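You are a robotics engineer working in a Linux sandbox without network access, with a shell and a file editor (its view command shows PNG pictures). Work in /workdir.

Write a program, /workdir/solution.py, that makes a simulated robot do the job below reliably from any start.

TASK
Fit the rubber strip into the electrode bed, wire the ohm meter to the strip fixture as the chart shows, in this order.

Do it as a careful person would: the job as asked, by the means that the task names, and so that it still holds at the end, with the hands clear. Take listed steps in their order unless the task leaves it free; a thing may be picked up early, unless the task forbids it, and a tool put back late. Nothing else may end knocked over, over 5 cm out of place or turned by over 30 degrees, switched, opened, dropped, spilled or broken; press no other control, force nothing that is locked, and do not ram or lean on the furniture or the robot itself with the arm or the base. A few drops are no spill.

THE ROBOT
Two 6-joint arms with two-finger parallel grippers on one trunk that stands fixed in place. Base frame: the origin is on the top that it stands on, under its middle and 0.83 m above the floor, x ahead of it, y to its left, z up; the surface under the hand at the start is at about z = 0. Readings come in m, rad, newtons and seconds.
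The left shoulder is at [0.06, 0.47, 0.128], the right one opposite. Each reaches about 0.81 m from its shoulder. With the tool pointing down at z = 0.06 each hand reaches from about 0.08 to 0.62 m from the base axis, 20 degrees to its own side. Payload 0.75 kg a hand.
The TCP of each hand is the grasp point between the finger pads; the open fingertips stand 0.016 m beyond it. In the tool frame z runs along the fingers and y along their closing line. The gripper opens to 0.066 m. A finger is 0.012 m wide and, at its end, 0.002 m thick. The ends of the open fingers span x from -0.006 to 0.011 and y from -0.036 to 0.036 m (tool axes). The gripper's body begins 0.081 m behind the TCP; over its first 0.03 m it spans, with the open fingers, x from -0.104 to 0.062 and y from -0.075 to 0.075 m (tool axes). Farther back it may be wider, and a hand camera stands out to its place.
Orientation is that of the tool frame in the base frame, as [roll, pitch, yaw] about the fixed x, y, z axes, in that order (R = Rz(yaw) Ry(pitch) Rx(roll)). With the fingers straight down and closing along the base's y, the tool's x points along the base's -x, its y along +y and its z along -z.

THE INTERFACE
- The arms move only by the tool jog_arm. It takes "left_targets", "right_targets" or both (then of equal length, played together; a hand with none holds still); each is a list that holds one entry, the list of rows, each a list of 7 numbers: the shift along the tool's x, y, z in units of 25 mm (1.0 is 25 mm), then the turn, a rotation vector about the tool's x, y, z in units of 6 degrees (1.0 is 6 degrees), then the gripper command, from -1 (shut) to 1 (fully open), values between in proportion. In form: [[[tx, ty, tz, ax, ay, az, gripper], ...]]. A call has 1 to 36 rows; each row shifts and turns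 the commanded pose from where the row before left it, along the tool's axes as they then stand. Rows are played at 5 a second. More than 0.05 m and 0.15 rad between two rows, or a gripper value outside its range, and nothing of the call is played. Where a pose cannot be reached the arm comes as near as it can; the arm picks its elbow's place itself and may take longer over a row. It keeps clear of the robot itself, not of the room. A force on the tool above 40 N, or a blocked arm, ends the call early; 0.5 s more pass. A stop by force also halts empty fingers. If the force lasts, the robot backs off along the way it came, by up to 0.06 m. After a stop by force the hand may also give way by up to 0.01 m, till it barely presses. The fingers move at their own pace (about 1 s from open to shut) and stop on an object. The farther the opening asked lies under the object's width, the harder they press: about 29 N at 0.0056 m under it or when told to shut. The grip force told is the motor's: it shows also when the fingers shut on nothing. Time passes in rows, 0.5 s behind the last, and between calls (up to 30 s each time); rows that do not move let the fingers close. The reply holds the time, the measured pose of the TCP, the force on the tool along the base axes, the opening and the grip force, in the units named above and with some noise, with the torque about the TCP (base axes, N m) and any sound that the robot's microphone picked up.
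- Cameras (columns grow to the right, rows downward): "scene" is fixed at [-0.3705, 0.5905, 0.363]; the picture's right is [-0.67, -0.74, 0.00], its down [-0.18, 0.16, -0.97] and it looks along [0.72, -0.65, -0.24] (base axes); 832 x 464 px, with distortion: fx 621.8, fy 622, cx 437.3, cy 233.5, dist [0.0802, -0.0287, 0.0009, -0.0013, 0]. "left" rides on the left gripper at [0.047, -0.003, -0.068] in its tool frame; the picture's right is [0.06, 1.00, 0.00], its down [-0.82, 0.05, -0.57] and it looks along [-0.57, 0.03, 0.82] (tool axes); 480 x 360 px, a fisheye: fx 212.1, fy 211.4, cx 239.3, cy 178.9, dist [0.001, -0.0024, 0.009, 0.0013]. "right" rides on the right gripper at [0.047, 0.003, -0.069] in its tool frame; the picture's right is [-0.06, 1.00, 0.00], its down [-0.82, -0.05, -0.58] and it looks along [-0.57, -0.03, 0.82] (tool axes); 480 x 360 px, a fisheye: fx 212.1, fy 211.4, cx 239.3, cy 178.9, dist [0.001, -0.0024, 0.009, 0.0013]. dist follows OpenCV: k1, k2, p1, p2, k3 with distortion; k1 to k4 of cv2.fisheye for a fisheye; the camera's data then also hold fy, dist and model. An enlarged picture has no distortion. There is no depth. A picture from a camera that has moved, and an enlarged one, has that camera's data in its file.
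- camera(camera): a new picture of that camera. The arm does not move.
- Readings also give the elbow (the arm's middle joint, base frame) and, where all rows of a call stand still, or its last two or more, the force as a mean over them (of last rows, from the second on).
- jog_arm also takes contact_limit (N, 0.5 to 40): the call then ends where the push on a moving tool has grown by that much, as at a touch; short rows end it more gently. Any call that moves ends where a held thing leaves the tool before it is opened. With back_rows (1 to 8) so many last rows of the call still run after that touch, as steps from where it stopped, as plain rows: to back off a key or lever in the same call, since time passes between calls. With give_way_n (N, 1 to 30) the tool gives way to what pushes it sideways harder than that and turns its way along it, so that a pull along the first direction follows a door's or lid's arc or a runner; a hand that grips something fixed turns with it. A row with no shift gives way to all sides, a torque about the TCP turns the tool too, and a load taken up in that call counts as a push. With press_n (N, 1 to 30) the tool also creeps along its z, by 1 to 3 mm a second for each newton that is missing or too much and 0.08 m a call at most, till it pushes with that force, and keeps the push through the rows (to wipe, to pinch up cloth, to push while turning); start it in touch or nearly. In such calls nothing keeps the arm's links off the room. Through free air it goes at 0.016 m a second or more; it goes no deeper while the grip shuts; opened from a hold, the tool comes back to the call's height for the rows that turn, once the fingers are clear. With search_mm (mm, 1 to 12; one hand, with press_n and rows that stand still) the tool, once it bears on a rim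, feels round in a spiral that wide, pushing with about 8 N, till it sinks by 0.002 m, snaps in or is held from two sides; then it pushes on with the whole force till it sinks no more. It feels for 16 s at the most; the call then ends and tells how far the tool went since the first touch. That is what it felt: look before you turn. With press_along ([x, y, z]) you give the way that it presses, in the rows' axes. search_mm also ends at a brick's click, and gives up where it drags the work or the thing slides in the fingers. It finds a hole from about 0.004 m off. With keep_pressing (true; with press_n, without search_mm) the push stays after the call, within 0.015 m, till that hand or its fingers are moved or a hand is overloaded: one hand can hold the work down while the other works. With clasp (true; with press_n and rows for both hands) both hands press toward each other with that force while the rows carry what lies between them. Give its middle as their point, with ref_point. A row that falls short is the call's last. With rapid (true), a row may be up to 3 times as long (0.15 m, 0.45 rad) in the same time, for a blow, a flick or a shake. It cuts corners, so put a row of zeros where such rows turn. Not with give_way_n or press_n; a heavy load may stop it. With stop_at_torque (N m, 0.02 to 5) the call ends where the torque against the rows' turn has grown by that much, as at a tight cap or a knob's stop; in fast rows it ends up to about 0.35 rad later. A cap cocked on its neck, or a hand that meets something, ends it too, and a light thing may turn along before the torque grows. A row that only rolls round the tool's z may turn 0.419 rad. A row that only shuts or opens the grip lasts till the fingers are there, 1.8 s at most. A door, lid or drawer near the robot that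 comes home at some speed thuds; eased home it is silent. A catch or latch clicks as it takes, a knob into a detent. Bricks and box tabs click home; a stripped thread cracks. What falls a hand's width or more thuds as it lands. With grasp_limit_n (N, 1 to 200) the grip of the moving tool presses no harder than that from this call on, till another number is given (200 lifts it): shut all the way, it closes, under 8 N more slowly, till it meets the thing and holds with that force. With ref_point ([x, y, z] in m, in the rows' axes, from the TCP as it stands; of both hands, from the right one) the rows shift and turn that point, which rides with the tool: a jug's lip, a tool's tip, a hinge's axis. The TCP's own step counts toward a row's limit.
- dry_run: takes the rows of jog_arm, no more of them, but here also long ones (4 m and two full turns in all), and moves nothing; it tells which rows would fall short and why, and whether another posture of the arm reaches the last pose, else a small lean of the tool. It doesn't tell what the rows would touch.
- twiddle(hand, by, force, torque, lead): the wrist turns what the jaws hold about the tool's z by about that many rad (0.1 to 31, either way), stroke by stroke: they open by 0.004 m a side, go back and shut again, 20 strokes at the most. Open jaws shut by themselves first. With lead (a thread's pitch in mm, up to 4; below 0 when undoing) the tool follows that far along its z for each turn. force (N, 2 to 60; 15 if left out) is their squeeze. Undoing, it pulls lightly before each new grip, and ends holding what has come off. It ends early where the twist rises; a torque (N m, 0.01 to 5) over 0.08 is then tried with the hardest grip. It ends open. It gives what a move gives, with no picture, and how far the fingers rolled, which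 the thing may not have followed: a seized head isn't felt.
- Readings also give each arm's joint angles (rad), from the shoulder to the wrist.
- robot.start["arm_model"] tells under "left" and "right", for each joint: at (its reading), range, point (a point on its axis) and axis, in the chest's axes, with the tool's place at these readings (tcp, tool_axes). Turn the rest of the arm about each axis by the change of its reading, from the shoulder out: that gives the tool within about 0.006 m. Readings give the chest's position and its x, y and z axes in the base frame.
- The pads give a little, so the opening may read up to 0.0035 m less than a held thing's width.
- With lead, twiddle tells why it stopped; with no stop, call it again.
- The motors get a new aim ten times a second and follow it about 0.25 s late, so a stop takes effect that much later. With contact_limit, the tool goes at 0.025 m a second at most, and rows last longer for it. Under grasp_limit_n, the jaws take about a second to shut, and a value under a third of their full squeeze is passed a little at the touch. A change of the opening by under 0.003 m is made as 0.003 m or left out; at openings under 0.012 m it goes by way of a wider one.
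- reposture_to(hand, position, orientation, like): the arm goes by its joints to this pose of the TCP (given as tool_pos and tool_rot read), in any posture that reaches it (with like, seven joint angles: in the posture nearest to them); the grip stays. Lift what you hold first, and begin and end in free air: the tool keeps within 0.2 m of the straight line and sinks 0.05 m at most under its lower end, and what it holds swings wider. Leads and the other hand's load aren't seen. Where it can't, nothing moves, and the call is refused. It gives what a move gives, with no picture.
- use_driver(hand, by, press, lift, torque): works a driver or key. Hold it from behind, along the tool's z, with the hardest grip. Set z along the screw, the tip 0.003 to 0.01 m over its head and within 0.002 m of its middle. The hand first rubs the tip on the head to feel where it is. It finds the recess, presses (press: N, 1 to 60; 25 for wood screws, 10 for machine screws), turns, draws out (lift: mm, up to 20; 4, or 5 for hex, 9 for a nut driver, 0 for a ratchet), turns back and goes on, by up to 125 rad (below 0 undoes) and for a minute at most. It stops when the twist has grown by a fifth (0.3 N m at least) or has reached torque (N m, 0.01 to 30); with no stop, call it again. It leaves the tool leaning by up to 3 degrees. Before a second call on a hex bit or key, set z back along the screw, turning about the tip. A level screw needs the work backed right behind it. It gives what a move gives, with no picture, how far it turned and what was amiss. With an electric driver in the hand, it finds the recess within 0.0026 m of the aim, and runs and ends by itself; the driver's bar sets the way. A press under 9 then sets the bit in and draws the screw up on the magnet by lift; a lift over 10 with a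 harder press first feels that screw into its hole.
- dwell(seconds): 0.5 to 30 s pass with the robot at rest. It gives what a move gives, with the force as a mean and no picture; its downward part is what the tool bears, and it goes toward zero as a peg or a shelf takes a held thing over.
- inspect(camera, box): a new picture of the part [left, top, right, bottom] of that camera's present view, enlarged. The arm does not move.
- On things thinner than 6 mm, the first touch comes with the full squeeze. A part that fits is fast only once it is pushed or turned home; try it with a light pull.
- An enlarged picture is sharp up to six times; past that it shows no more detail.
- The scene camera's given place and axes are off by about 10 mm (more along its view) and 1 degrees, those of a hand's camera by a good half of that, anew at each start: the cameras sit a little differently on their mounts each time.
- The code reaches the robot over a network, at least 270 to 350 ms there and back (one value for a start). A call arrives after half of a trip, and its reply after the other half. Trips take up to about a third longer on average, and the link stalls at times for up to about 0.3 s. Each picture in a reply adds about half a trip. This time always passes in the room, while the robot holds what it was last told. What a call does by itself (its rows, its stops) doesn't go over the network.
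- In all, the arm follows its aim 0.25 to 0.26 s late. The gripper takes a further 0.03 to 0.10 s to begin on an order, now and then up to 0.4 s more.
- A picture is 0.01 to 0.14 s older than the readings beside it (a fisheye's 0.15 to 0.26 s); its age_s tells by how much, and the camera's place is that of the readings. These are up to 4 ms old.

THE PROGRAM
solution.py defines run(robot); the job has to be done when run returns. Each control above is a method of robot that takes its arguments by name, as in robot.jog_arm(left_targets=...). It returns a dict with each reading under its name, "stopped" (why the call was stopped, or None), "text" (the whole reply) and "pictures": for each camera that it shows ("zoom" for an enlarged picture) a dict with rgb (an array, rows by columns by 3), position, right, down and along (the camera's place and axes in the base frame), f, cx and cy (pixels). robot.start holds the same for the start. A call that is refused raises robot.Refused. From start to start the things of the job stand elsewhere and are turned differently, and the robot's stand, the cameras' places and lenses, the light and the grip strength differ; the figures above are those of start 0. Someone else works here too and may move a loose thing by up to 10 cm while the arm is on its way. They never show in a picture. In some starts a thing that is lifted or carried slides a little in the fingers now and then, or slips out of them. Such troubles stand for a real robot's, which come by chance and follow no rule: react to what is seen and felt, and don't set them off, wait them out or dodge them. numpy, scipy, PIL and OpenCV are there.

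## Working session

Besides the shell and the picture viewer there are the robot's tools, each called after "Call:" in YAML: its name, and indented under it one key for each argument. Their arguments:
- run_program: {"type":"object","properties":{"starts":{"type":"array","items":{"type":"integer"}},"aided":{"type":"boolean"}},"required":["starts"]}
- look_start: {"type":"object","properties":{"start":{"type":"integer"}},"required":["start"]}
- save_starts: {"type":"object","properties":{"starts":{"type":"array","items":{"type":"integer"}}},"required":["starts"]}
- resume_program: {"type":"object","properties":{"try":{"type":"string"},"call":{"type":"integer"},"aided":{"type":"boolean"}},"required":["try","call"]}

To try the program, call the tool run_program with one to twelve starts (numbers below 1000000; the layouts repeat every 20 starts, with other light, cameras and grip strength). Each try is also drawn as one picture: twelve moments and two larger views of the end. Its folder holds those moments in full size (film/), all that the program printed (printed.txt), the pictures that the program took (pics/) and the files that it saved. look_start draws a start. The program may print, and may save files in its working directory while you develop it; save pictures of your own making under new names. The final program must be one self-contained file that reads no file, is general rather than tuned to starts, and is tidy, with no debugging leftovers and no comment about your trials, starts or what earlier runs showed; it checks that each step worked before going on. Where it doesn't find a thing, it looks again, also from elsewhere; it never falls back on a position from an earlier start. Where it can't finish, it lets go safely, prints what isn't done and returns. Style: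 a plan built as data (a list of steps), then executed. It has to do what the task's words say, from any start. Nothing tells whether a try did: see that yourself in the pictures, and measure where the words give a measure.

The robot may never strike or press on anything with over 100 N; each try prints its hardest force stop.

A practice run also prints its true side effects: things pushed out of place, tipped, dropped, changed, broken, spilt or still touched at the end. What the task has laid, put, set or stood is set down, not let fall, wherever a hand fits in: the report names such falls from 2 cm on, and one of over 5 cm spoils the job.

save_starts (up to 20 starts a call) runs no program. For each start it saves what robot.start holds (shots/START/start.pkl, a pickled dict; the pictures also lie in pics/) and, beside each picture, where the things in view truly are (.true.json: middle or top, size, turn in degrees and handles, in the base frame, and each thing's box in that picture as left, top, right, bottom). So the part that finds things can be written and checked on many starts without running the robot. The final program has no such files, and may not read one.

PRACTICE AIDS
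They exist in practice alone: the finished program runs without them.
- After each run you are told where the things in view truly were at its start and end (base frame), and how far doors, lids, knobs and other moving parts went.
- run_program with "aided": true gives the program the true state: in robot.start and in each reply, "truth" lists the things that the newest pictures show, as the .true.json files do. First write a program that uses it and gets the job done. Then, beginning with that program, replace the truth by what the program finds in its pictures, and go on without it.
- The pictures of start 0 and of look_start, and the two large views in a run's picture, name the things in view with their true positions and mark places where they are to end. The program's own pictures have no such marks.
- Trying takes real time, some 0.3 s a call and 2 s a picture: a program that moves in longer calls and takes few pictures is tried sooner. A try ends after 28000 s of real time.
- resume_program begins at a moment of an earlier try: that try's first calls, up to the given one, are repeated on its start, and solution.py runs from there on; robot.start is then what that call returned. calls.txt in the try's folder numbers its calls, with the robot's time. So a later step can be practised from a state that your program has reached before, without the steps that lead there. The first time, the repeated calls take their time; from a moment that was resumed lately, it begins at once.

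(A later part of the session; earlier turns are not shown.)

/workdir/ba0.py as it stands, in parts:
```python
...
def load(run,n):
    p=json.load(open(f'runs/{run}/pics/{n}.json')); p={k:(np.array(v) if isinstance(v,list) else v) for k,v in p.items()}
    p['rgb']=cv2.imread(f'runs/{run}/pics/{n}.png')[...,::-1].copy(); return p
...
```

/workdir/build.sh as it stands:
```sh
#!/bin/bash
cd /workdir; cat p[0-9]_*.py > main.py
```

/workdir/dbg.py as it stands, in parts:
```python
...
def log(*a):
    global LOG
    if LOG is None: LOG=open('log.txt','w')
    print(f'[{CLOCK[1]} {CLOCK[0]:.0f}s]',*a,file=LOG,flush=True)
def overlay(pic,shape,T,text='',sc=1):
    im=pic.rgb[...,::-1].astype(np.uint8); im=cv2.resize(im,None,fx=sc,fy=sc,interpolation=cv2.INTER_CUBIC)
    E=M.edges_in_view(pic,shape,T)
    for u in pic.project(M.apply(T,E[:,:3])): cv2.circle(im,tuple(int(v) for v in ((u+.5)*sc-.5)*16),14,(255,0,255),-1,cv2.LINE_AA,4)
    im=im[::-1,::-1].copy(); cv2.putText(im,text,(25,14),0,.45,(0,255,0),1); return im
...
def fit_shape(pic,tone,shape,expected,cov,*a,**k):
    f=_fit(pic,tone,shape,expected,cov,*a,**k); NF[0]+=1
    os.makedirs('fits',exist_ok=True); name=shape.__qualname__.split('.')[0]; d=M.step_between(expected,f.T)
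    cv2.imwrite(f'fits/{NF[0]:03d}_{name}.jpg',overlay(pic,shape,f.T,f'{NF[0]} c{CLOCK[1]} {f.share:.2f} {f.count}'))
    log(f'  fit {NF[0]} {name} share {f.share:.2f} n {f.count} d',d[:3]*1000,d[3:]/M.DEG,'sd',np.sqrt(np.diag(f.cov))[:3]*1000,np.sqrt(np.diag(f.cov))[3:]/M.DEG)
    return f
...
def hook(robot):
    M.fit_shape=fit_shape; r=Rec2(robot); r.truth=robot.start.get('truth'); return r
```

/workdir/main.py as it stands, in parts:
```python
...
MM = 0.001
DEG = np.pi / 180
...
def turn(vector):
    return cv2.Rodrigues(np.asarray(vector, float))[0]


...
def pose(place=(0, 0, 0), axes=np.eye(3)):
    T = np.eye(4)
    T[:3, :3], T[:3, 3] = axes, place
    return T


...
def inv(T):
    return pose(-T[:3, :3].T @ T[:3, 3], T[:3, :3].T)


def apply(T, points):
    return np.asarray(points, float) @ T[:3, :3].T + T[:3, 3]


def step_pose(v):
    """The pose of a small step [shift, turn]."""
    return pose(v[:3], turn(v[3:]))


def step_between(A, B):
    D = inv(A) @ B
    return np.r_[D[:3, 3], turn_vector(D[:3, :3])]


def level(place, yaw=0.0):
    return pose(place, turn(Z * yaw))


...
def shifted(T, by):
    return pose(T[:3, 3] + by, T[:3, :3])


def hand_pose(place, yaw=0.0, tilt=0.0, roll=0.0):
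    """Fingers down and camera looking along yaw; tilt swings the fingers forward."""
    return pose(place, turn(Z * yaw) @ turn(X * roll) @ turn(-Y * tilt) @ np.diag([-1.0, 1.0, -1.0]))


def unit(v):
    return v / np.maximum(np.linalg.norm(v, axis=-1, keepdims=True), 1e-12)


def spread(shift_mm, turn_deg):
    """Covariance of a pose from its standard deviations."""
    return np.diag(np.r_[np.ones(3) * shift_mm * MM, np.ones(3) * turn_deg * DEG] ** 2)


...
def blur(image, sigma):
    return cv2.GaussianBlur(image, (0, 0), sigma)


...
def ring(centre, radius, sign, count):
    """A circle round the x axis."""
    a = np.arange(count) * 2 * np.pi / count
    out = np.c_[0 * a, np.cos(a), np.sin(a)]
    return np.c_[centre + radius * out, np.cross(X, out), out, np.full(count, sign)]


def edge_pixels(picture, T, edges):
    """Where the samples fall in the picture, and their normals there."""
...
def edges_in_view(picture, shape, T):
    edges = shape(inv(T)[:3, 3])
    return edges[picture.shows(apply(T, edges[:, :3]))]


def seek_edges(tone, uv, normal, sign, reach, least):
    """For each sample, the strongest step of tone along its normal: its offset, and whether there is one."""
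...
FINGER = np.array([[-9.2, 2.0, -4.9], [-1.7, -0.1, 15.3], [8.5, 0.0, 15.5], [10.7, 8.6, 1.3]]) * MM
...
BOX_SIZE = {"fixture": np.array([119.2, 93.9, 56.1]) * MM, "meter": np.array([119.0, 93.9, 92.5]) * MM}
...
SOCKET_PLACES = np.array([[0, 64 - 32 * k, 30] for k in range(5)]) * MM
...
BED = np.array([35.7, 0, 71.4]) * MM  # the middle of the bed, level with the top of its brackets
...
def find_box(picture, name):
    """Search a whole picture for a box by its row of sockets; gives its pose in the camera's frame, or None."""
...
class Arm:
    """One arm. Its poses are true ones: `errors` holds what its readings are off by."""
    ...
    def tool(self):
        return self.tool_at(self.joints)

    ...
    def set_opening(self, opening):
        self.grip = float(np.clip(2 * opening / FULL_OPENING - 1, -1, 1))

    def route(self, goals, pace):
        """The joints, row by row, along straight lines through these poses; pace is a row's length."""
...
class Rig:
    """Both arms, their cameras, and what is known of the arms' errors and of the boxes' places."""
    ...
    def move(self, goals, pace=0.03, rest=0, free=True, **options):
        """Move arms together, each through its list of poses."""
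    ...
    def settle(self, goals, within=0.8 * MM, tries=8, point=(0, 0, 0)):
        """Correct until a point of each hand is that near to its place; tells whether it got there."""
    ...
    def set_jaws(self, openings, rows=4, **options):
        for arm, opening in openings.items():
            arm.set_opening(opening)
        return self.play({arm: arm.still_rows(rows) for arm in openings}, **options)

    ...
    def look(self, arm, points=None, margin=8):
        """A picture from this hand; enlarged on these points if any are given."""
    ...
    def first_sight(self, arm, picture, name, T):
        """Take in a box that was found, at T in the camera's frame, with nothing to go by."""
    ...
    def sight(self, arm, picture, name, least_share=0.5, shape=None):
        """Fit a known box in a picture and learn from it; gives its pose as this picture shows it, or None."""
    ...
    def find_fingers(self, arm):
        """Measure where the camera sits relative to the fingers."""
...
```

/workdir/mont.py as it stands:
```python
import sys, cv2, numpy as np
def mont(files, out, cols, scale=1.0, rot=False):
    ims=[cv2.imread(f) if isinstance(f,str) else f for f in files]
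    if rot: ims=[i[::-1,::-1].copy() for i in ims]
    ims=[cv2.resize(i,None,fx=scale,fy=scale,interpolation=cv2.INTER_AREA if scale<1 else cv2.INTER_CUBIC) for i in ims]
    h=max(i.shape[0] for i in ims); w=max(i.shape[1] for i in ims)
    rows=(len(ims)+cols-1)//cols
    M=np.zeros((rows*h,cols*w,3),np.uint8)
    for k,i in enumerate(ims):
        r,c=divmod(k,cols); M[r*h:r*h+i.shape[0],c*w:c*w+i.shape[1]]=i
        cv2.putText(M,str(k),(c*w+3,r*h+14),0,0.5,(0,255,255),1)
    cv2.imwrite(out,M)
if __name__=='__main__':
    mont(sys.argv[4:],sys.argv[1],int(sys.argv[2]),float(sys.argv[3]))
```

View /workdir/v/a.png

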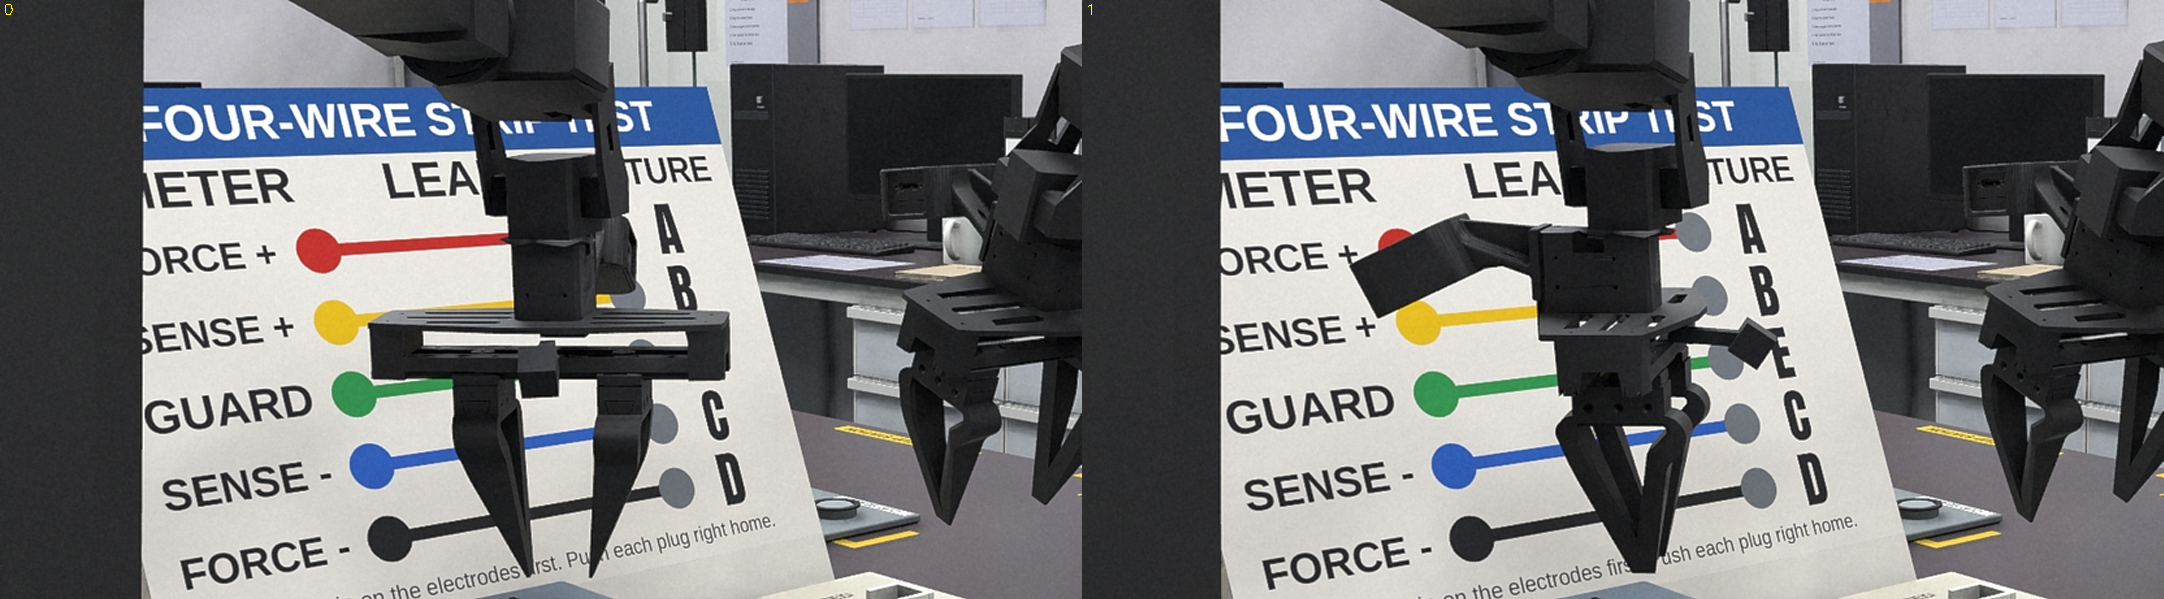

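View /workdir/v/b.png

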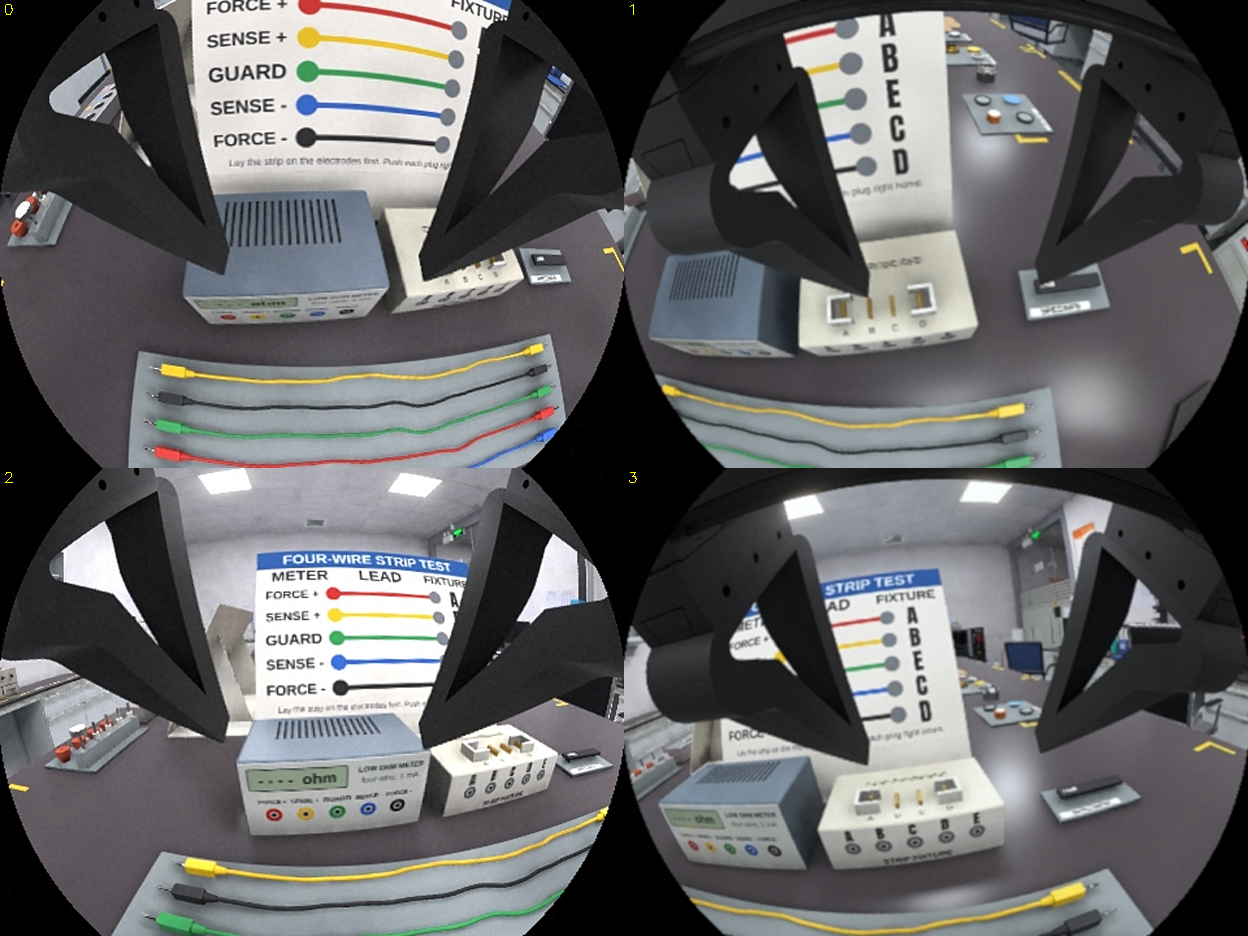

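```bash
cd /workdir && cat >> dbg.py <<'EOF'
def keep(rig,name,**more):
    pickle.dump(({k:v for k,v in rig.__dict__.items() if k!='robot'},more,CLOCK[1]),open(name+'.pkl','wb'))
    log('checkpoint',name,CLOCK[1])
def restore(robot,path):
    d,more,n=pickle.load(open(path,'rb')); rig=M.Rig.__new__(M.Rig); rig.__dict__.update(d); rig.robot=robot; CLOCK[1]=n
    return rig,more
SHOTS=[]
def shot(rig,arm,tag,pts=None,**more):
    pic=rig.look(arm,pts); os.makedirs('sh',exist_ok=True)
    pickle.dump(dict(pic=pic,mount=arm.mount,opening=arm.opening,truth=rig.robot.truth,**more),open(f'sh/{CLOCK[1]:03d}_{tag}.pkl','wb'))
    cv2.imwrite(f'sh/{CLOCK[1]:03d}_{tag}.jpg',pic.rgb[::-1,::-1,::-1].astype(np.uint8))
    return pic
EOF
cat > solution.py <<'EOF'
import sys; sys.path.insert(0,'/workdir')
from dbg import *
from main import *
def calibrate(rig,truth=None):
    L,R=rig.arms
    rig.move({L:[hand_pose([.22,.18,.2],0,42*DEG)],R:[hand_pose([.22,-.08,.2],0,42*DEG)]},rest=1)
    pics={}
    for arm,name in((R,'fixture'),(L,'meter')):
        assert rig.find_fingers(arm)
        pics[arm]=pic=rig.look(arm); T=find_box(pic,name); rig.first_sight(arm,pic,name,T); rig.sight(arm,pic,name)
    for k,(off,yaw,tilt,roll) in enumerate((([-.07,0,.12],0,40,0),([-.07,.09,.13],-40,35,0),([-.07,.01,.17],20,5,0),([-.06,.02,.14],0,30,-25),([-.1,-.0,.14],-40,35,0))):
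        goals={arm:[hand_pose(apply(rig.box(name),np.array(off)*[1,arm.sign,1]),yaw*DEG*arm.sign,tilt*DEG,roll*DEG*arm.sign)] for arm,name in((R,'fixture'),(L,'meter'))}
        rig.move(goals,rest=2)
        for arm,name in((R,'fixture'),(L,'meter')) if k<4 else ((L,'fixture'),(R,'meter')):
            d,h,H=BOX_SIZE[name]
            pic=rig.look(arm,apply(rig.box(name),[[0,h,0],[0,-h,0],[0,h,H],[0,-h,H],[d/2,0,H]]))
            rig.sight(arm,pic,name); log(arm.side,arm.errors[:6]/DEG,arm.errors[6:12]*1000,arm.errors[12:]/DEG,rig.boxes[name]*1000)
TILT=20*DEG
def grasp_in_plug():
    G=hand_pose([0,0,0],0,TILT)
    low=apply(G,FINGER[2]*[1,0,1]); mid=apply(G,FINGER[1:3].mean(0)*[1,0,1])
    return shifted(G,[-.017-mid[0],0,-.005-low[2]])
def run(robot):
    robot=hook(robot); rig=Rig(robot); L,R=rig.arms
    truth=robot.start['truth']
    calibrate(rig)
    bed=[t for t in truth if 'bed' in t['name']][0]
    conv=rig.box('fixture')@pose(BED*[1,1,0])@inv(level([*bed['top'][:2],0],(bed['yaw']+90)*DEG))
    log(bed,conv)
    keep(rig,'cal')
    for colour,sock in (('yellow',(1,1)),('black',(4,3))):
        P={}
        for t in truth:
            if t['name']==colour+' plug':
                arm=L if t['centre'][1]>0 else R
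                P[arm]=conv@level(t['centre'],(t['yaw']+90*arm.sign)*DEG)@pose([.011,0,0])
        G=grasp_in_plug()
        for a in P: a.set_opening(.026)
        rig.move({a:[shifted(P[a]@G,[0,0,.13])] for a in P},rest=1)
        for a in P: shot(rig,a,'high_'+colour,P=P[a])
        rig.move({a:[shifted(P[a]@G,[0,0,.025])] for a in P},rest=1)
        box=[[.02,.012,0],[.02,-.012,0],[-.045,.012,0],[-.045,-.012,0]]
        for a in P: shot(rig,a,'near_'+colour,apply(P[a],box),P=P[a])
        rig.move({a:[P[a]@G] for a in P},pace=.01,rest=1); rig.settle({a:P[a]@G for a in P},within=.001,tries=2)
        for a in P: shot(rig,a,'down_'+colour,apply(P[a],box),P=P[a]); log(a.side,'force',a.force,(a.tool-P[a]@G)[:3,3]*1000)
        r=rig.set_jaws({a:0 for a in P}); log([(a.opening,r[a.side+'_grasp_force']) for a in P])
        rig.move({a:[shifted(P[a]@G,[0,0,.04])] for a in P},pace=.015,rest=1)
        for a in P: shot(rig,a,'held_'+colour,apply(a.tool@inv(G),box),P=a.tool@inv(G))
        S={L:rig.box('meter')@pose(SOCKET_PLACES[sock[0]]),R:rig.box('fixture')@pose(SOCKET_PLACES[sock[1]])}
        rig.move({a:[S[a]@pose([-.07,0,.025])@G,S[a]@pose([-.028,0,0])@G] for a in P},pace=.02,rest=1)
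        for a in P: shot(rig,a,'front_'+colour,apply(a.tool@inv(G),box+[[.03,0,.012]]),P=a.tool@inv(G),S=S[a])
        for a in P: shot(rig,a,'wide_'+colour,P=a.tool@inv(G),S=S[a])
        keep(rig,'front',S=S,G=G)
        log([t for t in robot.truth if colour+' plug' in t['name']],[(inv(conv)@a.tool@inv(G)@pose([-.011,0,0]))[:3,3]*1000 for a in P])
        break
EOF
./build.sh
```

```text
(no output)
```

Call:
run_program:
  starts: [0,1]
  aided: true

```text
start 0: the program ran to its end; ended at 52 s after 34 calls; force stops 0; side effects: fw yellow lead a is still touched; picture: runs/007_start0/film.png
truly, at the start (base frame, m): rubber strip middle [0.389, -0.297, 0.019], turned -96.0 degrees; electrode bed top [0.387, -0.06, 0.067], turned -90.0 degrees; blue lead middle [0.146, 0.066, 0.011]; blue plug middle [0.165, 0.304, 0.014], turned -5.0 degrees; blue plug middle [0.127, -0.172, 0.014], turned -5.0 degrees; red lead middle [0.178, 0.064, 0.011]; red plug middle [0.197, 0.302, 0.014], turned -5.0 degrees; red plug middle [0.159, -0.175, 0.014], turned -5.0 degrees; green lead middle [0.21, 0.061, 0.011]; green plug middle [0.228, 0.299, 0.014], turned -5.0 degrees; green plug middle [0.191, -0.177, 0.014], turned -5.0 degrees; black lead middle [0.242, 0.059, 0.011]; black plug middle [0.26, 0.297, 0.014], turned -5.0 degrees; black plug middle [0.223, -0.18, 0.014], turned -5.0 degrees; yellow lead middle [0.273, 0.056, 0.011]; yellow plug middle [0.292, 0.294, 0.014], turned -5.0 degrees
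truly, at the end (base frame, m): rubber strip middle [0.389, -0.297, 0.019], turned -96.0 degrees; electrode bed top [0.387, -0.06, 0.067], turned -90.0 degrees; blue lead middle [0.146, 0.066, 0.011]; blue plug middle [0.165, 0.304, 0.014], turned -5.0 degrees; red lead middle [0.178, 0.064, 0.011]; red plug middle [0.197, 0.302, 0.014], turned -5.0 degrees; red plug middle [0.159, -0.175, 0.014], turned -5.0 degrees; green lead middle [0.21, 0.061, 0.011]; green plug middle [0.228, 0.299, 0.014], turned -5.0 degrees; green plug middle [0.191, -0.177, 0.014], turned -5.0 degrees; black lead middle [0.241, 0.059, 0.011]; black plug middle [0.26, 0.297, 0.014], turned -5.0 degrees; black plug middle [0.223, -0.18, 0.014], turned -5.0 degrees; yellow lead middle [0.234, 0.033, 0.014]; yellow plug middle [0.316, 0.193, 0.024], turned -91.0 degrees; yellow plug middle [0.256, -0.197, 0.014], turned -2.0 degrees

start 1: the program ran to its end; ended at 48 s after 32 calls; force stops 0; side effects: fw yellow lead a is still touched; picture: runs/007_start1/film.png
truly, at the start (base frame, m): rubber strip middle [0.322, -0.347, 0.019], turned -102.0 degrees; electrode bed top [0.337, -0.11, 0.067], turned -90.0 degrees; blue lead middle [0.114, 0.076, 0.011]; blue plug middle [0.133, 0.315, 0.014], turned -5.0 degrees; blue plug middle [0.095, -0.162, 0.014], turned -5.0 degrees; red lead middle [0.146, 0.074, 0.011]; red plug middle [0.165, 0.312, 0.014], turned -5.0 degrees; red plug middle [0.127, -0.164, 0.014], turned -5.0 degrees; green lead middle [0.178, 0.071, 0.011]; green plug middle [0.197, 0.31, 0.014], turned -5.0 degrees; green plug middle [0.159, -0.167, 0.014], turned -5.0 degrees; black lead middle [0.21, 0.069, 0.011]; black plug middle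 [0.229, 0.307, 0.014], turned -5.0 degrees; black plug middle [0.191, -0.169, 0.014], turned -5.0 degrees; yellow lead middle [0.242, 0.066, 0.011]; yellow plug middle [0.261, 0.304, 0.014], turned -5.0 degrees
truly, at the end (base frame, m): rubber strip middle [0.322, -0.347, 0.019], turned -102.0 degrees; electrode bed top [0.337, -0.11, 0.067], turned -90.0 degrees; blue lead middle [0.114, 0.076, 0.011]; blue plug middle [0.133, 0.315, 0.014], turned -5.0 degrees; blue plug middle [0.095, -0.162, 0.014], turned -5.0 degrees; red lead middle [0.146, 0.074, 0.011]; red plug middle [0.165, 0.312, 0.014], turned -5.0 degrees; red plug middle [0.127, -0.164, 0.014], turned -5.0 degrees; green lead middle [0.178, 0.071, 0.011]; green plug middle [0.197, 0.31, 0.014], turned -5.0 degrees; green plug middle [0.159, -0.167, 0.014], turned -5.0 degrees; black lead middle [0.21, 0.069, 0.011]; black plug middle [0.229, 0.307, 0.014], turned -5.0 degrees; black plug middle [0.191, -0.169, 0.014], turned -5.0 degrees; yellow lead middle [0.182, -0.006, 0.016]; yellow plug middle [0.266, 0.142, 0.03], turned -89.0 degrees
```

```bash
cd /workdir && grep -v "fit " runs/007_start0/log.txt | cut -c1-400 | tail -22; python3 -c "
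from mont import mont; import glob
mont(sorted(glob.glob('runs/007_start0/sh/*.jpg'))+sorted(glob.glob('runs/007_start1/sh/*.jpg')),'v/a.png',4,0.9)
"
```

```text
[7 12s] right [0.03 0.12 0.39 1.37 0.2  6.16] [ 0.01  0.    3.04  0.21  0.41 -0.05] [ 0.18 -0.05  0.03] [343.26 -54.41  -0.01  10.44]
[8 12s] left [ 0.01  0.68 -0.04  4.24 -2.37 -6.89] [ 0.07  0.03  4.14  0.06  0.46 -0.22] [0.37 0.04 0.11] [353.51 149.6   -0.01   3.2 ]
[10 16s] right [0.06 0.07 0.59 1.53 0.84 6.89] [ 0.01  0.01  3.5  -0.12  0.6   0.42] [0.08 0.16 0.2 ] [343.57 -58.81  -0.01  -4.77]
[11 16s] left [-0.01  0.74  0.12  4.24 -2.3  -6.67] [0.07 0.03 5.1  0.36 0.68 0.03] [0.38 0.01 0.07] [353.67 151.5   -0.02   3.77]
[13 21s] right [0.18 0.07 0.27 1.64 1.09 6.41] [0.02 0.01 1.69 0.42 1.07 0.56] [0.2  0.35 0.29] [342.37 -56.39  -0.01   3.18]
[14 21s] left [-0.44  0.7   0.03  4.38 -2.21 -7.24] [ 0.07  0.02  3.89  0.16  0.95 -0.97] [ 0.3  -0.22 -0.08] [354.47 152.78  -0.01   1.04]
[16 25s] right [0.19 0.02 0.43 1.66 1.01 6.53] [ 0.02  0.01  1.96 -0.03  1.25  0.46] [0.17 0.31 0.3 ] [342.07 -57.45  -0.01   1.74]
[17 25s] left [-0.69  0.81 -0.25  4.42 -2.   -7.51] [ 0.07  0.02  3.16  0.15  0.82 -0.82] [ 0.26 -0.34 -0.15] [356.08 153.03  -0.01   1.54]
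[19 29s] left [-0.28  0.74 -0.2   4.41 -2.04 -7.6 ] [-1.84  3.37  2.85  0.25  0.84 -0.92] [ 0.25 -0.33 -0.15] [348.63 -64.06   0.    -7.93]
[20 29s] right [-0.54 -0.17  0.52  1.66  0.87  6.52] [ 2.15 -3.8   1.3   0.02  0.91  0.13] [0.11 0.21 0.21] [352.34 155.43  -0.17  -8.25]
[20 29s] {'name': 'electrode bed', 'top': [0.387, -0.06, 0.067], 'size': [0.102, 0.022], 'yaw': -90.0} [[ 1.    0.01  0.   -0.  ]
 [-0.01  1.    0.   -0.  ]
 [ 0.    0.    1.    0.  ]
 [ 0.    0.    0.    1.  ]]
[20 29s] checkpoint cal 20
[28 42s] left force [-9.6  5.  23.9] [-0.01 -1.11  3.16]
[29 45s] [(0.0109, 28.9)]
[34 51s] checkpoint front 34
[34 51s] [{'name': 'yellow plug', 'centre': [0.316, 0.193, 0.024], 'size': [0.012, 0.012, 0.058], 'yaw': -91.0, 'tilt': 91, 'foot_top_z': [0.017, 0.031]}, {'name': 'yellow plug', 'centre': [0.256, -0.197, 0.014], 'size': [0.012, 0.012, 0.058], 'yaw': -2.0, 'tilt': 90, 'foot_top_z': [0.008, 0.02]}] [array([313.18, 193.67,  25.67])]
```

View /workdir/v/a.png

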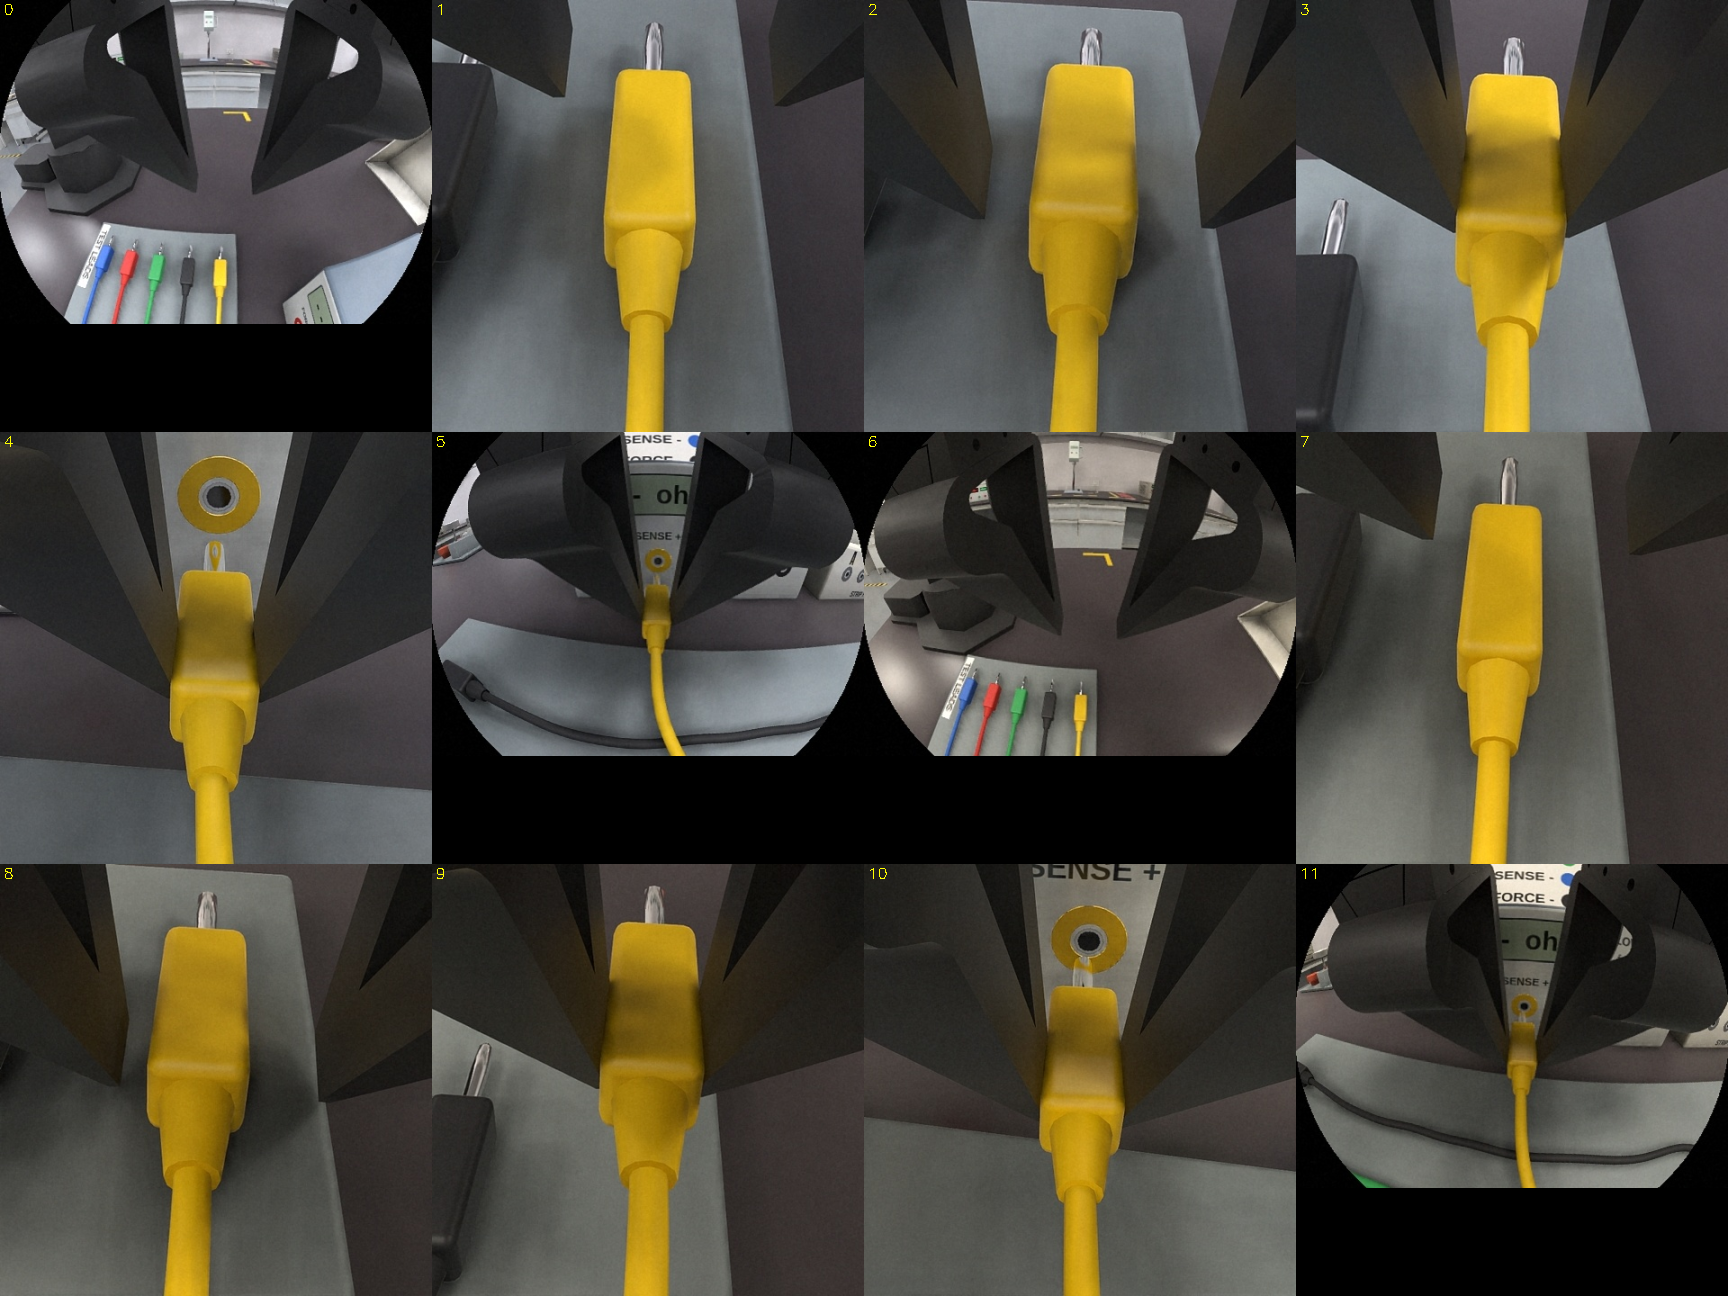

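```bash
cd /workdir && grep "force" runs/007_start1/log.txt | cut -c1-200; cat > t_plug.py <<'EOF'
import pickle,glob,sys
from main import *
import dbg
from mont import mont
from scipy.optimize import least_squares
def solid_outline(parts, eye, spacing, hiders=()):
    ahead = unit(parts[0].mean(0) - eye)
    across = unit(np.cross(ahead, Y if abs(ahead[1]) < 0.7 else X))
    axes = np.array([across, np.cross(ahead, across), ahead])
    def flat(points):
        seen = (points - eye) @ axes.T
        return (1000 * seen[:, :2] / seen[:, 2:]).astype(np.float32)
    hulls = [part[cv2.convexHull(flat(part), returnPoints=False)[:, 0]] for part in [*parts, *hiders]]
    rows = []
    for hull in hulls[:len(parts)]:
        loop = np.vstack([hull, hull[:1]])
        way = np.r_[0, np.cumsum(np.linalg.norm(np.diff(flat(loop), axis=0), axis=1))]
        at = np.arange(0, way[-1], 1000 * spacing / np.linalg.norm(hull.mean(0) - eye))
        k = np.searchsorted(way, at, side="right") - 1
        points = loop[k] + ((at - way[k]) / (way[k + 1] - way[k]))[:, None] * (loop[k + 1] - loop[k])
        tangent = unit(loop[k + 1] - loop[k])
        out = unit(np.cross(tangent, points - eye))
        out *= np.sign((out * (points - hull.mean(0))).sum(1))[:, None]
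        others = [flat(other) for other in hulls if other is not hull]
        free = [all(cv2.pointPolygonTest(other, (float(u), float(v)), True) < -3 for other in others) for u, v in flat(points)]
        rows.append(np.c_[points, tangent, out, -np.ones(len(k))][free])
    return np.vstack(rows)
def rounded_box(low,high,r):
    ball=unit(np.array([[a,b,c] for a in range(3) for b in range(3) for c in range(3) if max(a,b,c)==2],float))
    s=np.array([[a,b,c] for a in(-1,1) for b in(-1,1) for c in(-1,1)])
    mid,half=np.add(low,high)/2,np.subtract(high,low)/2
    return (mid+s[:,None]*(half-r+r*ball)).reshape(-1,3)
def cone(x0,r0,x1,r1): return np.vstack([ring(X*x0,r0,0,24)[:,:3],ring(X*x1,r1,0,24)[:,:3]])
def mk(p):
    L,w,r,r0,Lc,r1=p*MM
    parts=[rounded_box([-L,-w,-w],[0,w,w],r),cone(-L,r0,-L-Lc,r1)]
    return lambda eye: solid_outline(parts,eye,.7*MM,[cone(-L-Lc,2.5*MM,-L-Lc-.02,3.5*MM)])
tone=lambda rgb: rgb@np.float32([.5,.5,-1])
p=np.array([28,6,1.5,5,12,3.3])
S=[pickle.load(open(f,'rb')) for f in sorted(glob.glob('runs/007_start*/sh/*.pkl')) if any(k in f for k in('near','down','held','front'))]
for it in range(4):
    ims=[];obs=[]
    for s in S:
        pic=s['pic']; ex=inv(pic.eye)@s['P']
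        f=fit_shape(pic,tone(pic.rgb),mk(p),ex,spread(4,3),start=s.get('T')); s['T']=f.T
        E=edges_in_view(pic,mk(p),f.T); uv,n=edge_pixels(pic,f.T,E); off,found=seek_edges(blur(tone(pic.rgb),.8),uv,n,E[:,9],4,2)
        obs.append((uv+n*off[:,None])[found])
        if it==3:
            d=step_between(ex,f.T); print(round(f.share,2),f.count,d[:3]*1000,d[3:]/DEG,np.sqrt(np.diag(f.cov))*np.r_[[1000]*3,[57]*3])
            ims.append(dbg.overlay(pic,mk(p),f.T))
    def res(v):
        out=[]
        for k,(s,o) in enumerate(zip(S,obs)):
            T=s['T']@step_pose(v[6+6*k:][:6]*np.r_[[MM]*3,[DEG]*3]); E=mk(v[:6])(inv(T)[:3,3]); uv,n=edge_pixels(s['pic'],T,E)
            j=np.linalg.norm(o[:,None]-uv,axis=2).argmin(1); out.append(((o-uv[j])*n[j]).sum(1))
        return np.r_[np.concatenate(out),(v[0]-28)*100,v[6:]*.3]
    if it<3:
        r=least_squares(res,np.r_[p,np.zeros(6*len(S))],loss='soft_l1',diff_step=None,x_scale=1,max_nfev=6,jac=lambda v:np.array([(res(v+e)-res(v-e))/.1 for e in .05*np.eye(len(v))]).T); p=r.x[:6]; print(p,np.std(r.fun))
mont(ims,'v/a.png',4,.9)
EOF
time python3 t_plug.py
```

```text
[26 38s] left force [ 0.8 -0.6  1.4] [ 0.17  0.18 -0.61]
[28.01  5.98  1.73  4.59 10.71  3.17] 0.7399316549675915
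[28.    5.82  1.36  4.55 10.08  3.01] 0.5757539651335111
[28.    5.66  1.96  4.28  9.21  2.87] 0.20926101162529476
1.0 109 [-4.06  0.54  5.3 ] [ 0.24 -1.3   0.77] [0.16 0.05 0.14 0.5  0.67 0.11]
1.0 100 [-3.94  0.87  4.29] [ 0.32 -1.22  0.78] [0.15 0.04 0.09 0.44 0.43 0.09]
1.0 52 [-2.96  0.36  1.44] [ 1.38 -1.    0.03] [0.29 0.05 0.14 0.61 0.76 0.12]
1.0 52 [-2.35  0.52  1.01] [ 1.18 -1.19  0.42] [0.35 0.07 0.17 0.76 0.94 0.14]
1.0 110 [-2.93  2.62  4.62] [ 0.4  -0.54  0.66] [0.17 0.06 0.16 0.55 0.78 0.11]
1.0 103 [-2.73  2.79  3.36] [ 0.27 -0.78  0.66] [0.14 0.05 0.1  0.46 0.48 0.1 ]
1.0 53 [-3.13  0.7   4.78] [ 0.29 -1.25  0.75] [0.31 0.06 0.16 0.65 0.93 0.12]
1.0 56 [-3.2   0.22  4.52] [ 0.21 -1.51  0.96] [0.37 0.07 0.19 0.8  1.13 0.14]
real	0m18.452s
user	0m19.412s
sys	0m0.277s
```

View /workdir/v/a.png

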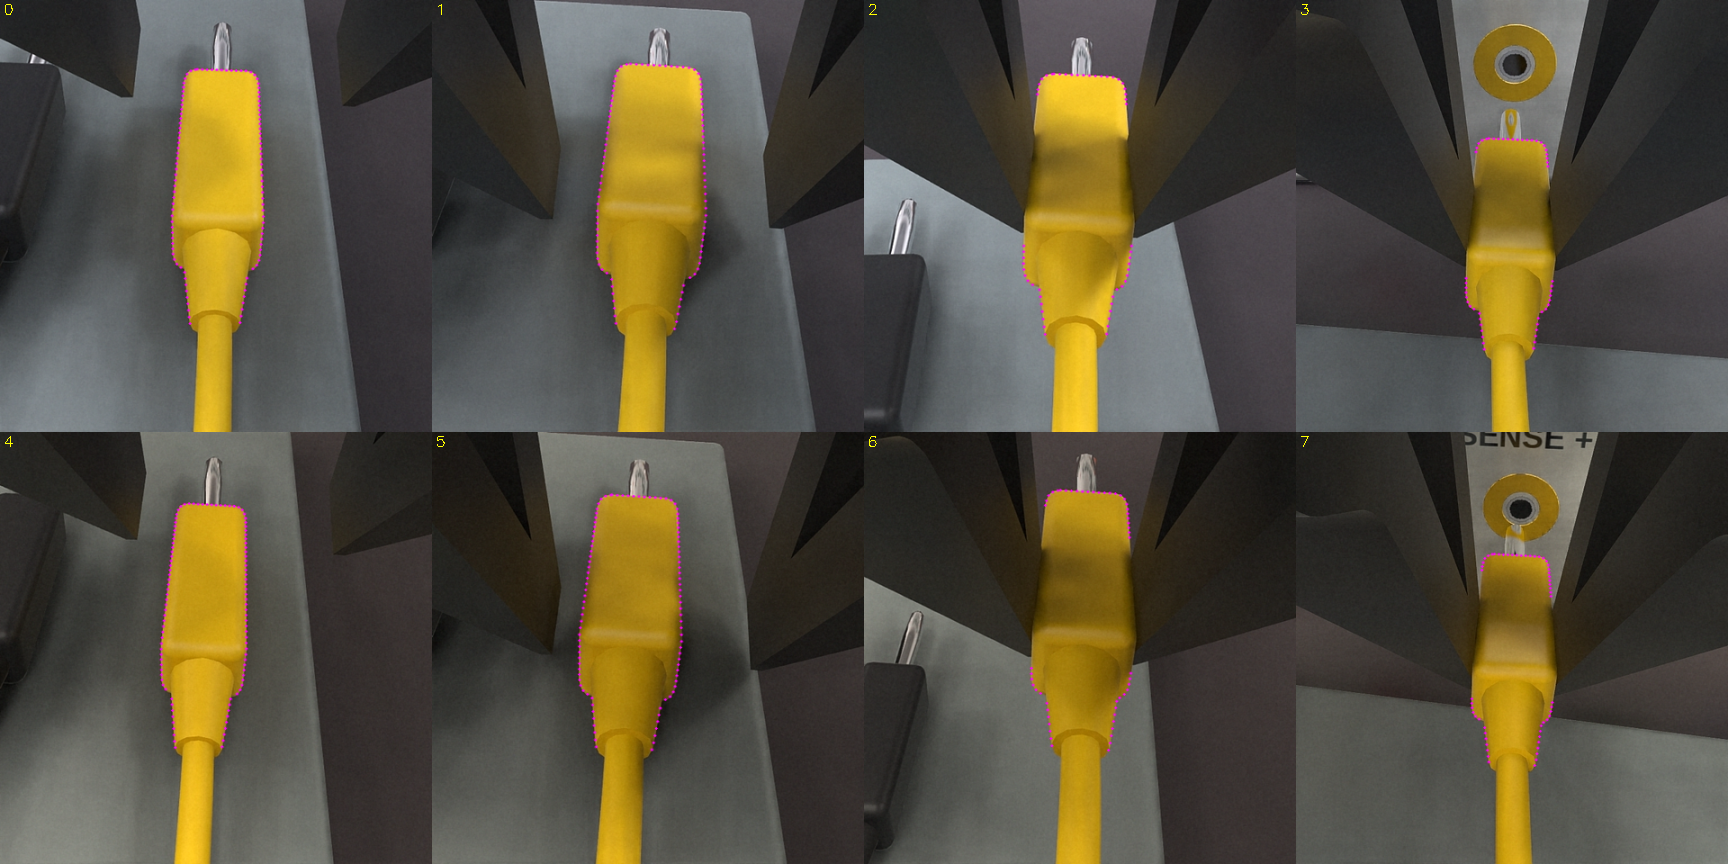

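```bash
cd /workdir && sed -i 's/^p=np.array(\[28,6,1.5,5,12,3.3\])/p=np.array([30,6,2,4.5,10,3.])/; s/(v\[0\]-28)\*100/(v[1]-6)*100/' t_plug.py && python3 t_plug.py; cat > t_reach.py <<'EOF'
import pickle,json,glob
from main import *
np.set_printoptions(precision=2,suppress=True,linewidth=200)
for s in range(20):
    st=pickle.load(open(f'shots/{s}/start.pkl','rb'))
    th=sum([json.load(open(f))['things'] for f in glob.glob(f'shots/{s}/pics/*.true.json')],[])
    bed=[t for t in th if 'bed' in t['name']][0]; strip=[t for t in th if 'strip' in t['name']][0]
    out=[]
    for side,sg in(('left',1),('right',-1)):
        a=Arm(st,side)
        if s==0: print(a.chain.low,a.chain.high)
        for c in('yellow','blue'):
            ps=[t for t in th if t['name']==c+' plug']; 
            t=ps[0]; ctr=np.array(t['centre']); d=turn(Z*t['yaw']*DEG)@Y
            if np.sign(ctr[1])!=sg: ctr=ctr+sg*.478*d
            G=hand_pose(ctr+[0,0,.01],(t['yaw']+90*sg)*DEG,20*DEG)
            q=a.route([hand_pose([.2,.2*sg,.15],45*sg*DEG,10*DEG),G],.03)[-1]
            m=np.minimum(q-a.chain.low,a.chain.high-q); out.append(f"{c[0]} {ctr[0]:.2f},{ctr[1]:.2f} J{m.argmin()+1} {m.min()/DEG:.0f}")
    print(s,bed['top'][:2],bed['yaw'],t['yaw'],strip['centre'][:2],strip['yaw'],' | '.join(out))
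EOF
python3 t_reach.py
```

```text
[30.1   6.    2.05  4.52  9.91  3.04] 0.13359964794814844
[30.1   6.    2.05  4.52  9.91  3.04] 0.11897316811870695
[30.11  6.    2.06  4.52  9.89  3.04] 0.11743998192755119
1.0 116 [1.19 0.6  0.29] [0.28 0.1  0.76] [0.17 0.05 0.14 0.47 0.52 0.1 ]
1.0 105 [1.33 0.91 0.66] [ 0.31 -0.31  0.76] [0.15 0.05 0.09 0.41 0.4  0.09]
1.0 60 [ 2.38  0.29 -2.18] [ 1.41 -0.19 -0.01] [0.27 0.05 0.13 0.56 0.56 0.1 ]
1.0 58 [ 2.92  0.46 -2.6 ] [ 1.25 -0.24  0.37] [0.33 0.07 0.17 0.69 0.73 0.13]
1.0 117 [ 2.16  2.72 -0.66] [0.38 0.82 0.66] [0.17 0.06 0.15 0.51 0.68 0.11]
1.0 108 [ 2.29  2.84 -0.37] [0.29 0.21 0.66] [0.15 0.05 0.1  0.44 0.44 0.09]
1.0 54 [1.88 0.58 1.11] [ 0.28 -0.05  0.67] [0.32 0.06 0.16 0.61 0.83 0.11]
1.0 58 [1.87 0.09 0.81] [ 0.2  -0.53  0.87] [0.38 0.07 0.19 0.74 1.03 0.13]
[-3.05 -1.82  0.03 -3.05 -1.83 -3.05] [3.05 1.22 3.11 3.05 2.2  3.05]
[-3.05 -1.82  0.03 -3.05 -1.83 -3.05] [3.05 1.22 3.11 3.05 2.2  3.05]
0 [0.387, -0.06] -90.0 -5.0 [0.389, -0.297] -96.0 y 0.29,0.29 J6 33 | b 0.17,0.30 J6 16 | y 0.25,-0.18 J6 15 | b 0.12,-0.17 J6 -0
1 [0.337, -0.11] -90.0 -5.0 [0.322, -0.347] -102.0 y 0.26,0.30 J6 30 | b 0.13,0.32 J6 12 | y 0.22,-0.17 J6 11 | b 0.09,-0.16 J6 -4
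2 [0.387, -0.11] -90.0 8.0 [0.401, -0.288] -85.0 y 0.24,0.28 J6 17 | b 0.11,0.26 J6 -2 | y 0.30,-0.20 J6 31 | b 0.18,-0.22 J6 16
3 [0.338, -0.012] -90.0 -4.0 [0.354, -0.198] -76.0 y 0.26,0.22 J6 25 | b 0.14,0.23 J6 8 | y 0.23,-0.26 J6 17 | b 0.10,-0.25 J6 -1
4 [0.387, -0.06] -90.0 4.0 [0.41, -0.258] -86.0 y 0.28,0.21 J6 20 | b 0.15,0.21 J6 4 | y 0.31,-0.26 J6 32 | b 0.18,-0.27 J6 17
5 [0.387, -0.16] -90.0 -3.0 [0.396, -0.38] -99.0 y 0.30,0.26 J6 30 | b 0.17,0.27 J6 14 | y 0.27,-0.22 J6 21 | b 0.15,-0.21 J6 5
6 [0.387, -0.16] -90.0 -2.0 [0.39, -0.401] -113.0 y 0.28,0.25 J6 27 | b 0.15,0.26 J6 11 | y 0.26,-0.23 J6 21 | b 0.14,-0.22 J6 5
7 [0.386, -0.157] -89.0 3.0 [0.376, -0.401] -117.0 y 0.29,0.28 J6 27 | b 0.16,0.28 J6 10 | y 0.32,-0.20 J6 29 | b 0.19,-0.20 J6 14
8 [0.387, -0.06] -90.0 -4.0 [0.384, -0.254] -103.0 y 0.28,0.29 J6 32 | b 0.16,0.30 J6 14 | y 0.25,-0.19 J6 16 | b 0.12,-0.18 J6 1
9 [0.387, -0.06] -90.0 -6.0 [0.407, -0.245] -102.0 y 0.31,0.24 J6 32 | b 0.18,0.25 J6 17 | y 0.26,-0.24 J6 19 | b 0.13,-0.22 J6 2
10 [0.387, -0.06] -90.0 3.0 [0.409, -0.277] -80.0 y 0.27,0.30 J6 26 | b 0.14,0.30 J6 7 | y 0.29,-0.17 J6 25 | b 0.16,-0.18 J6 10
11 [0.337, -0.06] -90.0 -2.0 [0.329, -0.271] -100.0 y 0.24,0.20 J6 20 | b 0.11,0.21 J6 3 | y 0.22,-0.28 J6 19 | b 0.09,-0.27 J6 -0
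12 [0.387, -0.06] -90.0 6.0 [0.392, -0.256] -92.0 y 0.26,0.25 J6 19 | b 0.13,0.24 J6 2 | y 0.31,-0.22 J6 31 | b 0.18,-0.24 J6 16
13 [0.337, -0.11] -90.0 -1.0 [0.286, -0.339] -86.0 y 0.23,0.29 J6 23 | b 0.10,0.29 J6 3 | y 0.22,-0.18 J6 15 | b 0.09,-0.18 J6 -1
14 [0.337, -0.01] -90.0 2.0 [0.359, -0.191] -98.0 y 0.24,0.24 J6 18 | b 0.11,0.23 J6 1 | y 0.25,-0.24 J6 23 | b 0.13,-0.24 J6 6
15 [0.385, -0.056] -89.0 -7.0 [0.408, -0.249] -63.0 y 0.29,0.27 J6 33 | b 0.17,0.28 J6 17 | y 0.23,-0.21 J6 13 | b 0.11,-0.19 J6 -3
16 [0.337, -0.11] -90.0 0.0 [0.333, -0.347] -83.0 y 0.25,0.32 J6 26 | b 0.12,0.32 J6 6 | y 0.25,-0.16 J6 18 | b 0.12,-0.16 J6 2
17 [0.387, -0.116] -94.0 3.0 [0.381, -0.306] -106.0 y 0.26,0.23 J6 20 | b 0.13,0.23 J6 3 | y 0.28,-0.24 J6 27 | b 0.16,-0.25 J6 11
18 [0.387, -0.16] -90.0 5.0 [0.404, -0.395] -97.0 y 0.26,0.20 J6 17 | b 0.13,0.19 J6 1 | y 0.30,-0.28 J6 33 | b 0.17,-0.29 J6 17
19 [0.337, 0.04] -90.0 -4.0 [0.357, -0.181] -105.0 y 0.25,0.31 J6 29 | b 0.13,0.32 J6 10 | y 0.22,-0.17 J6 12 | b 0.09,-0.16 J6 -4
```

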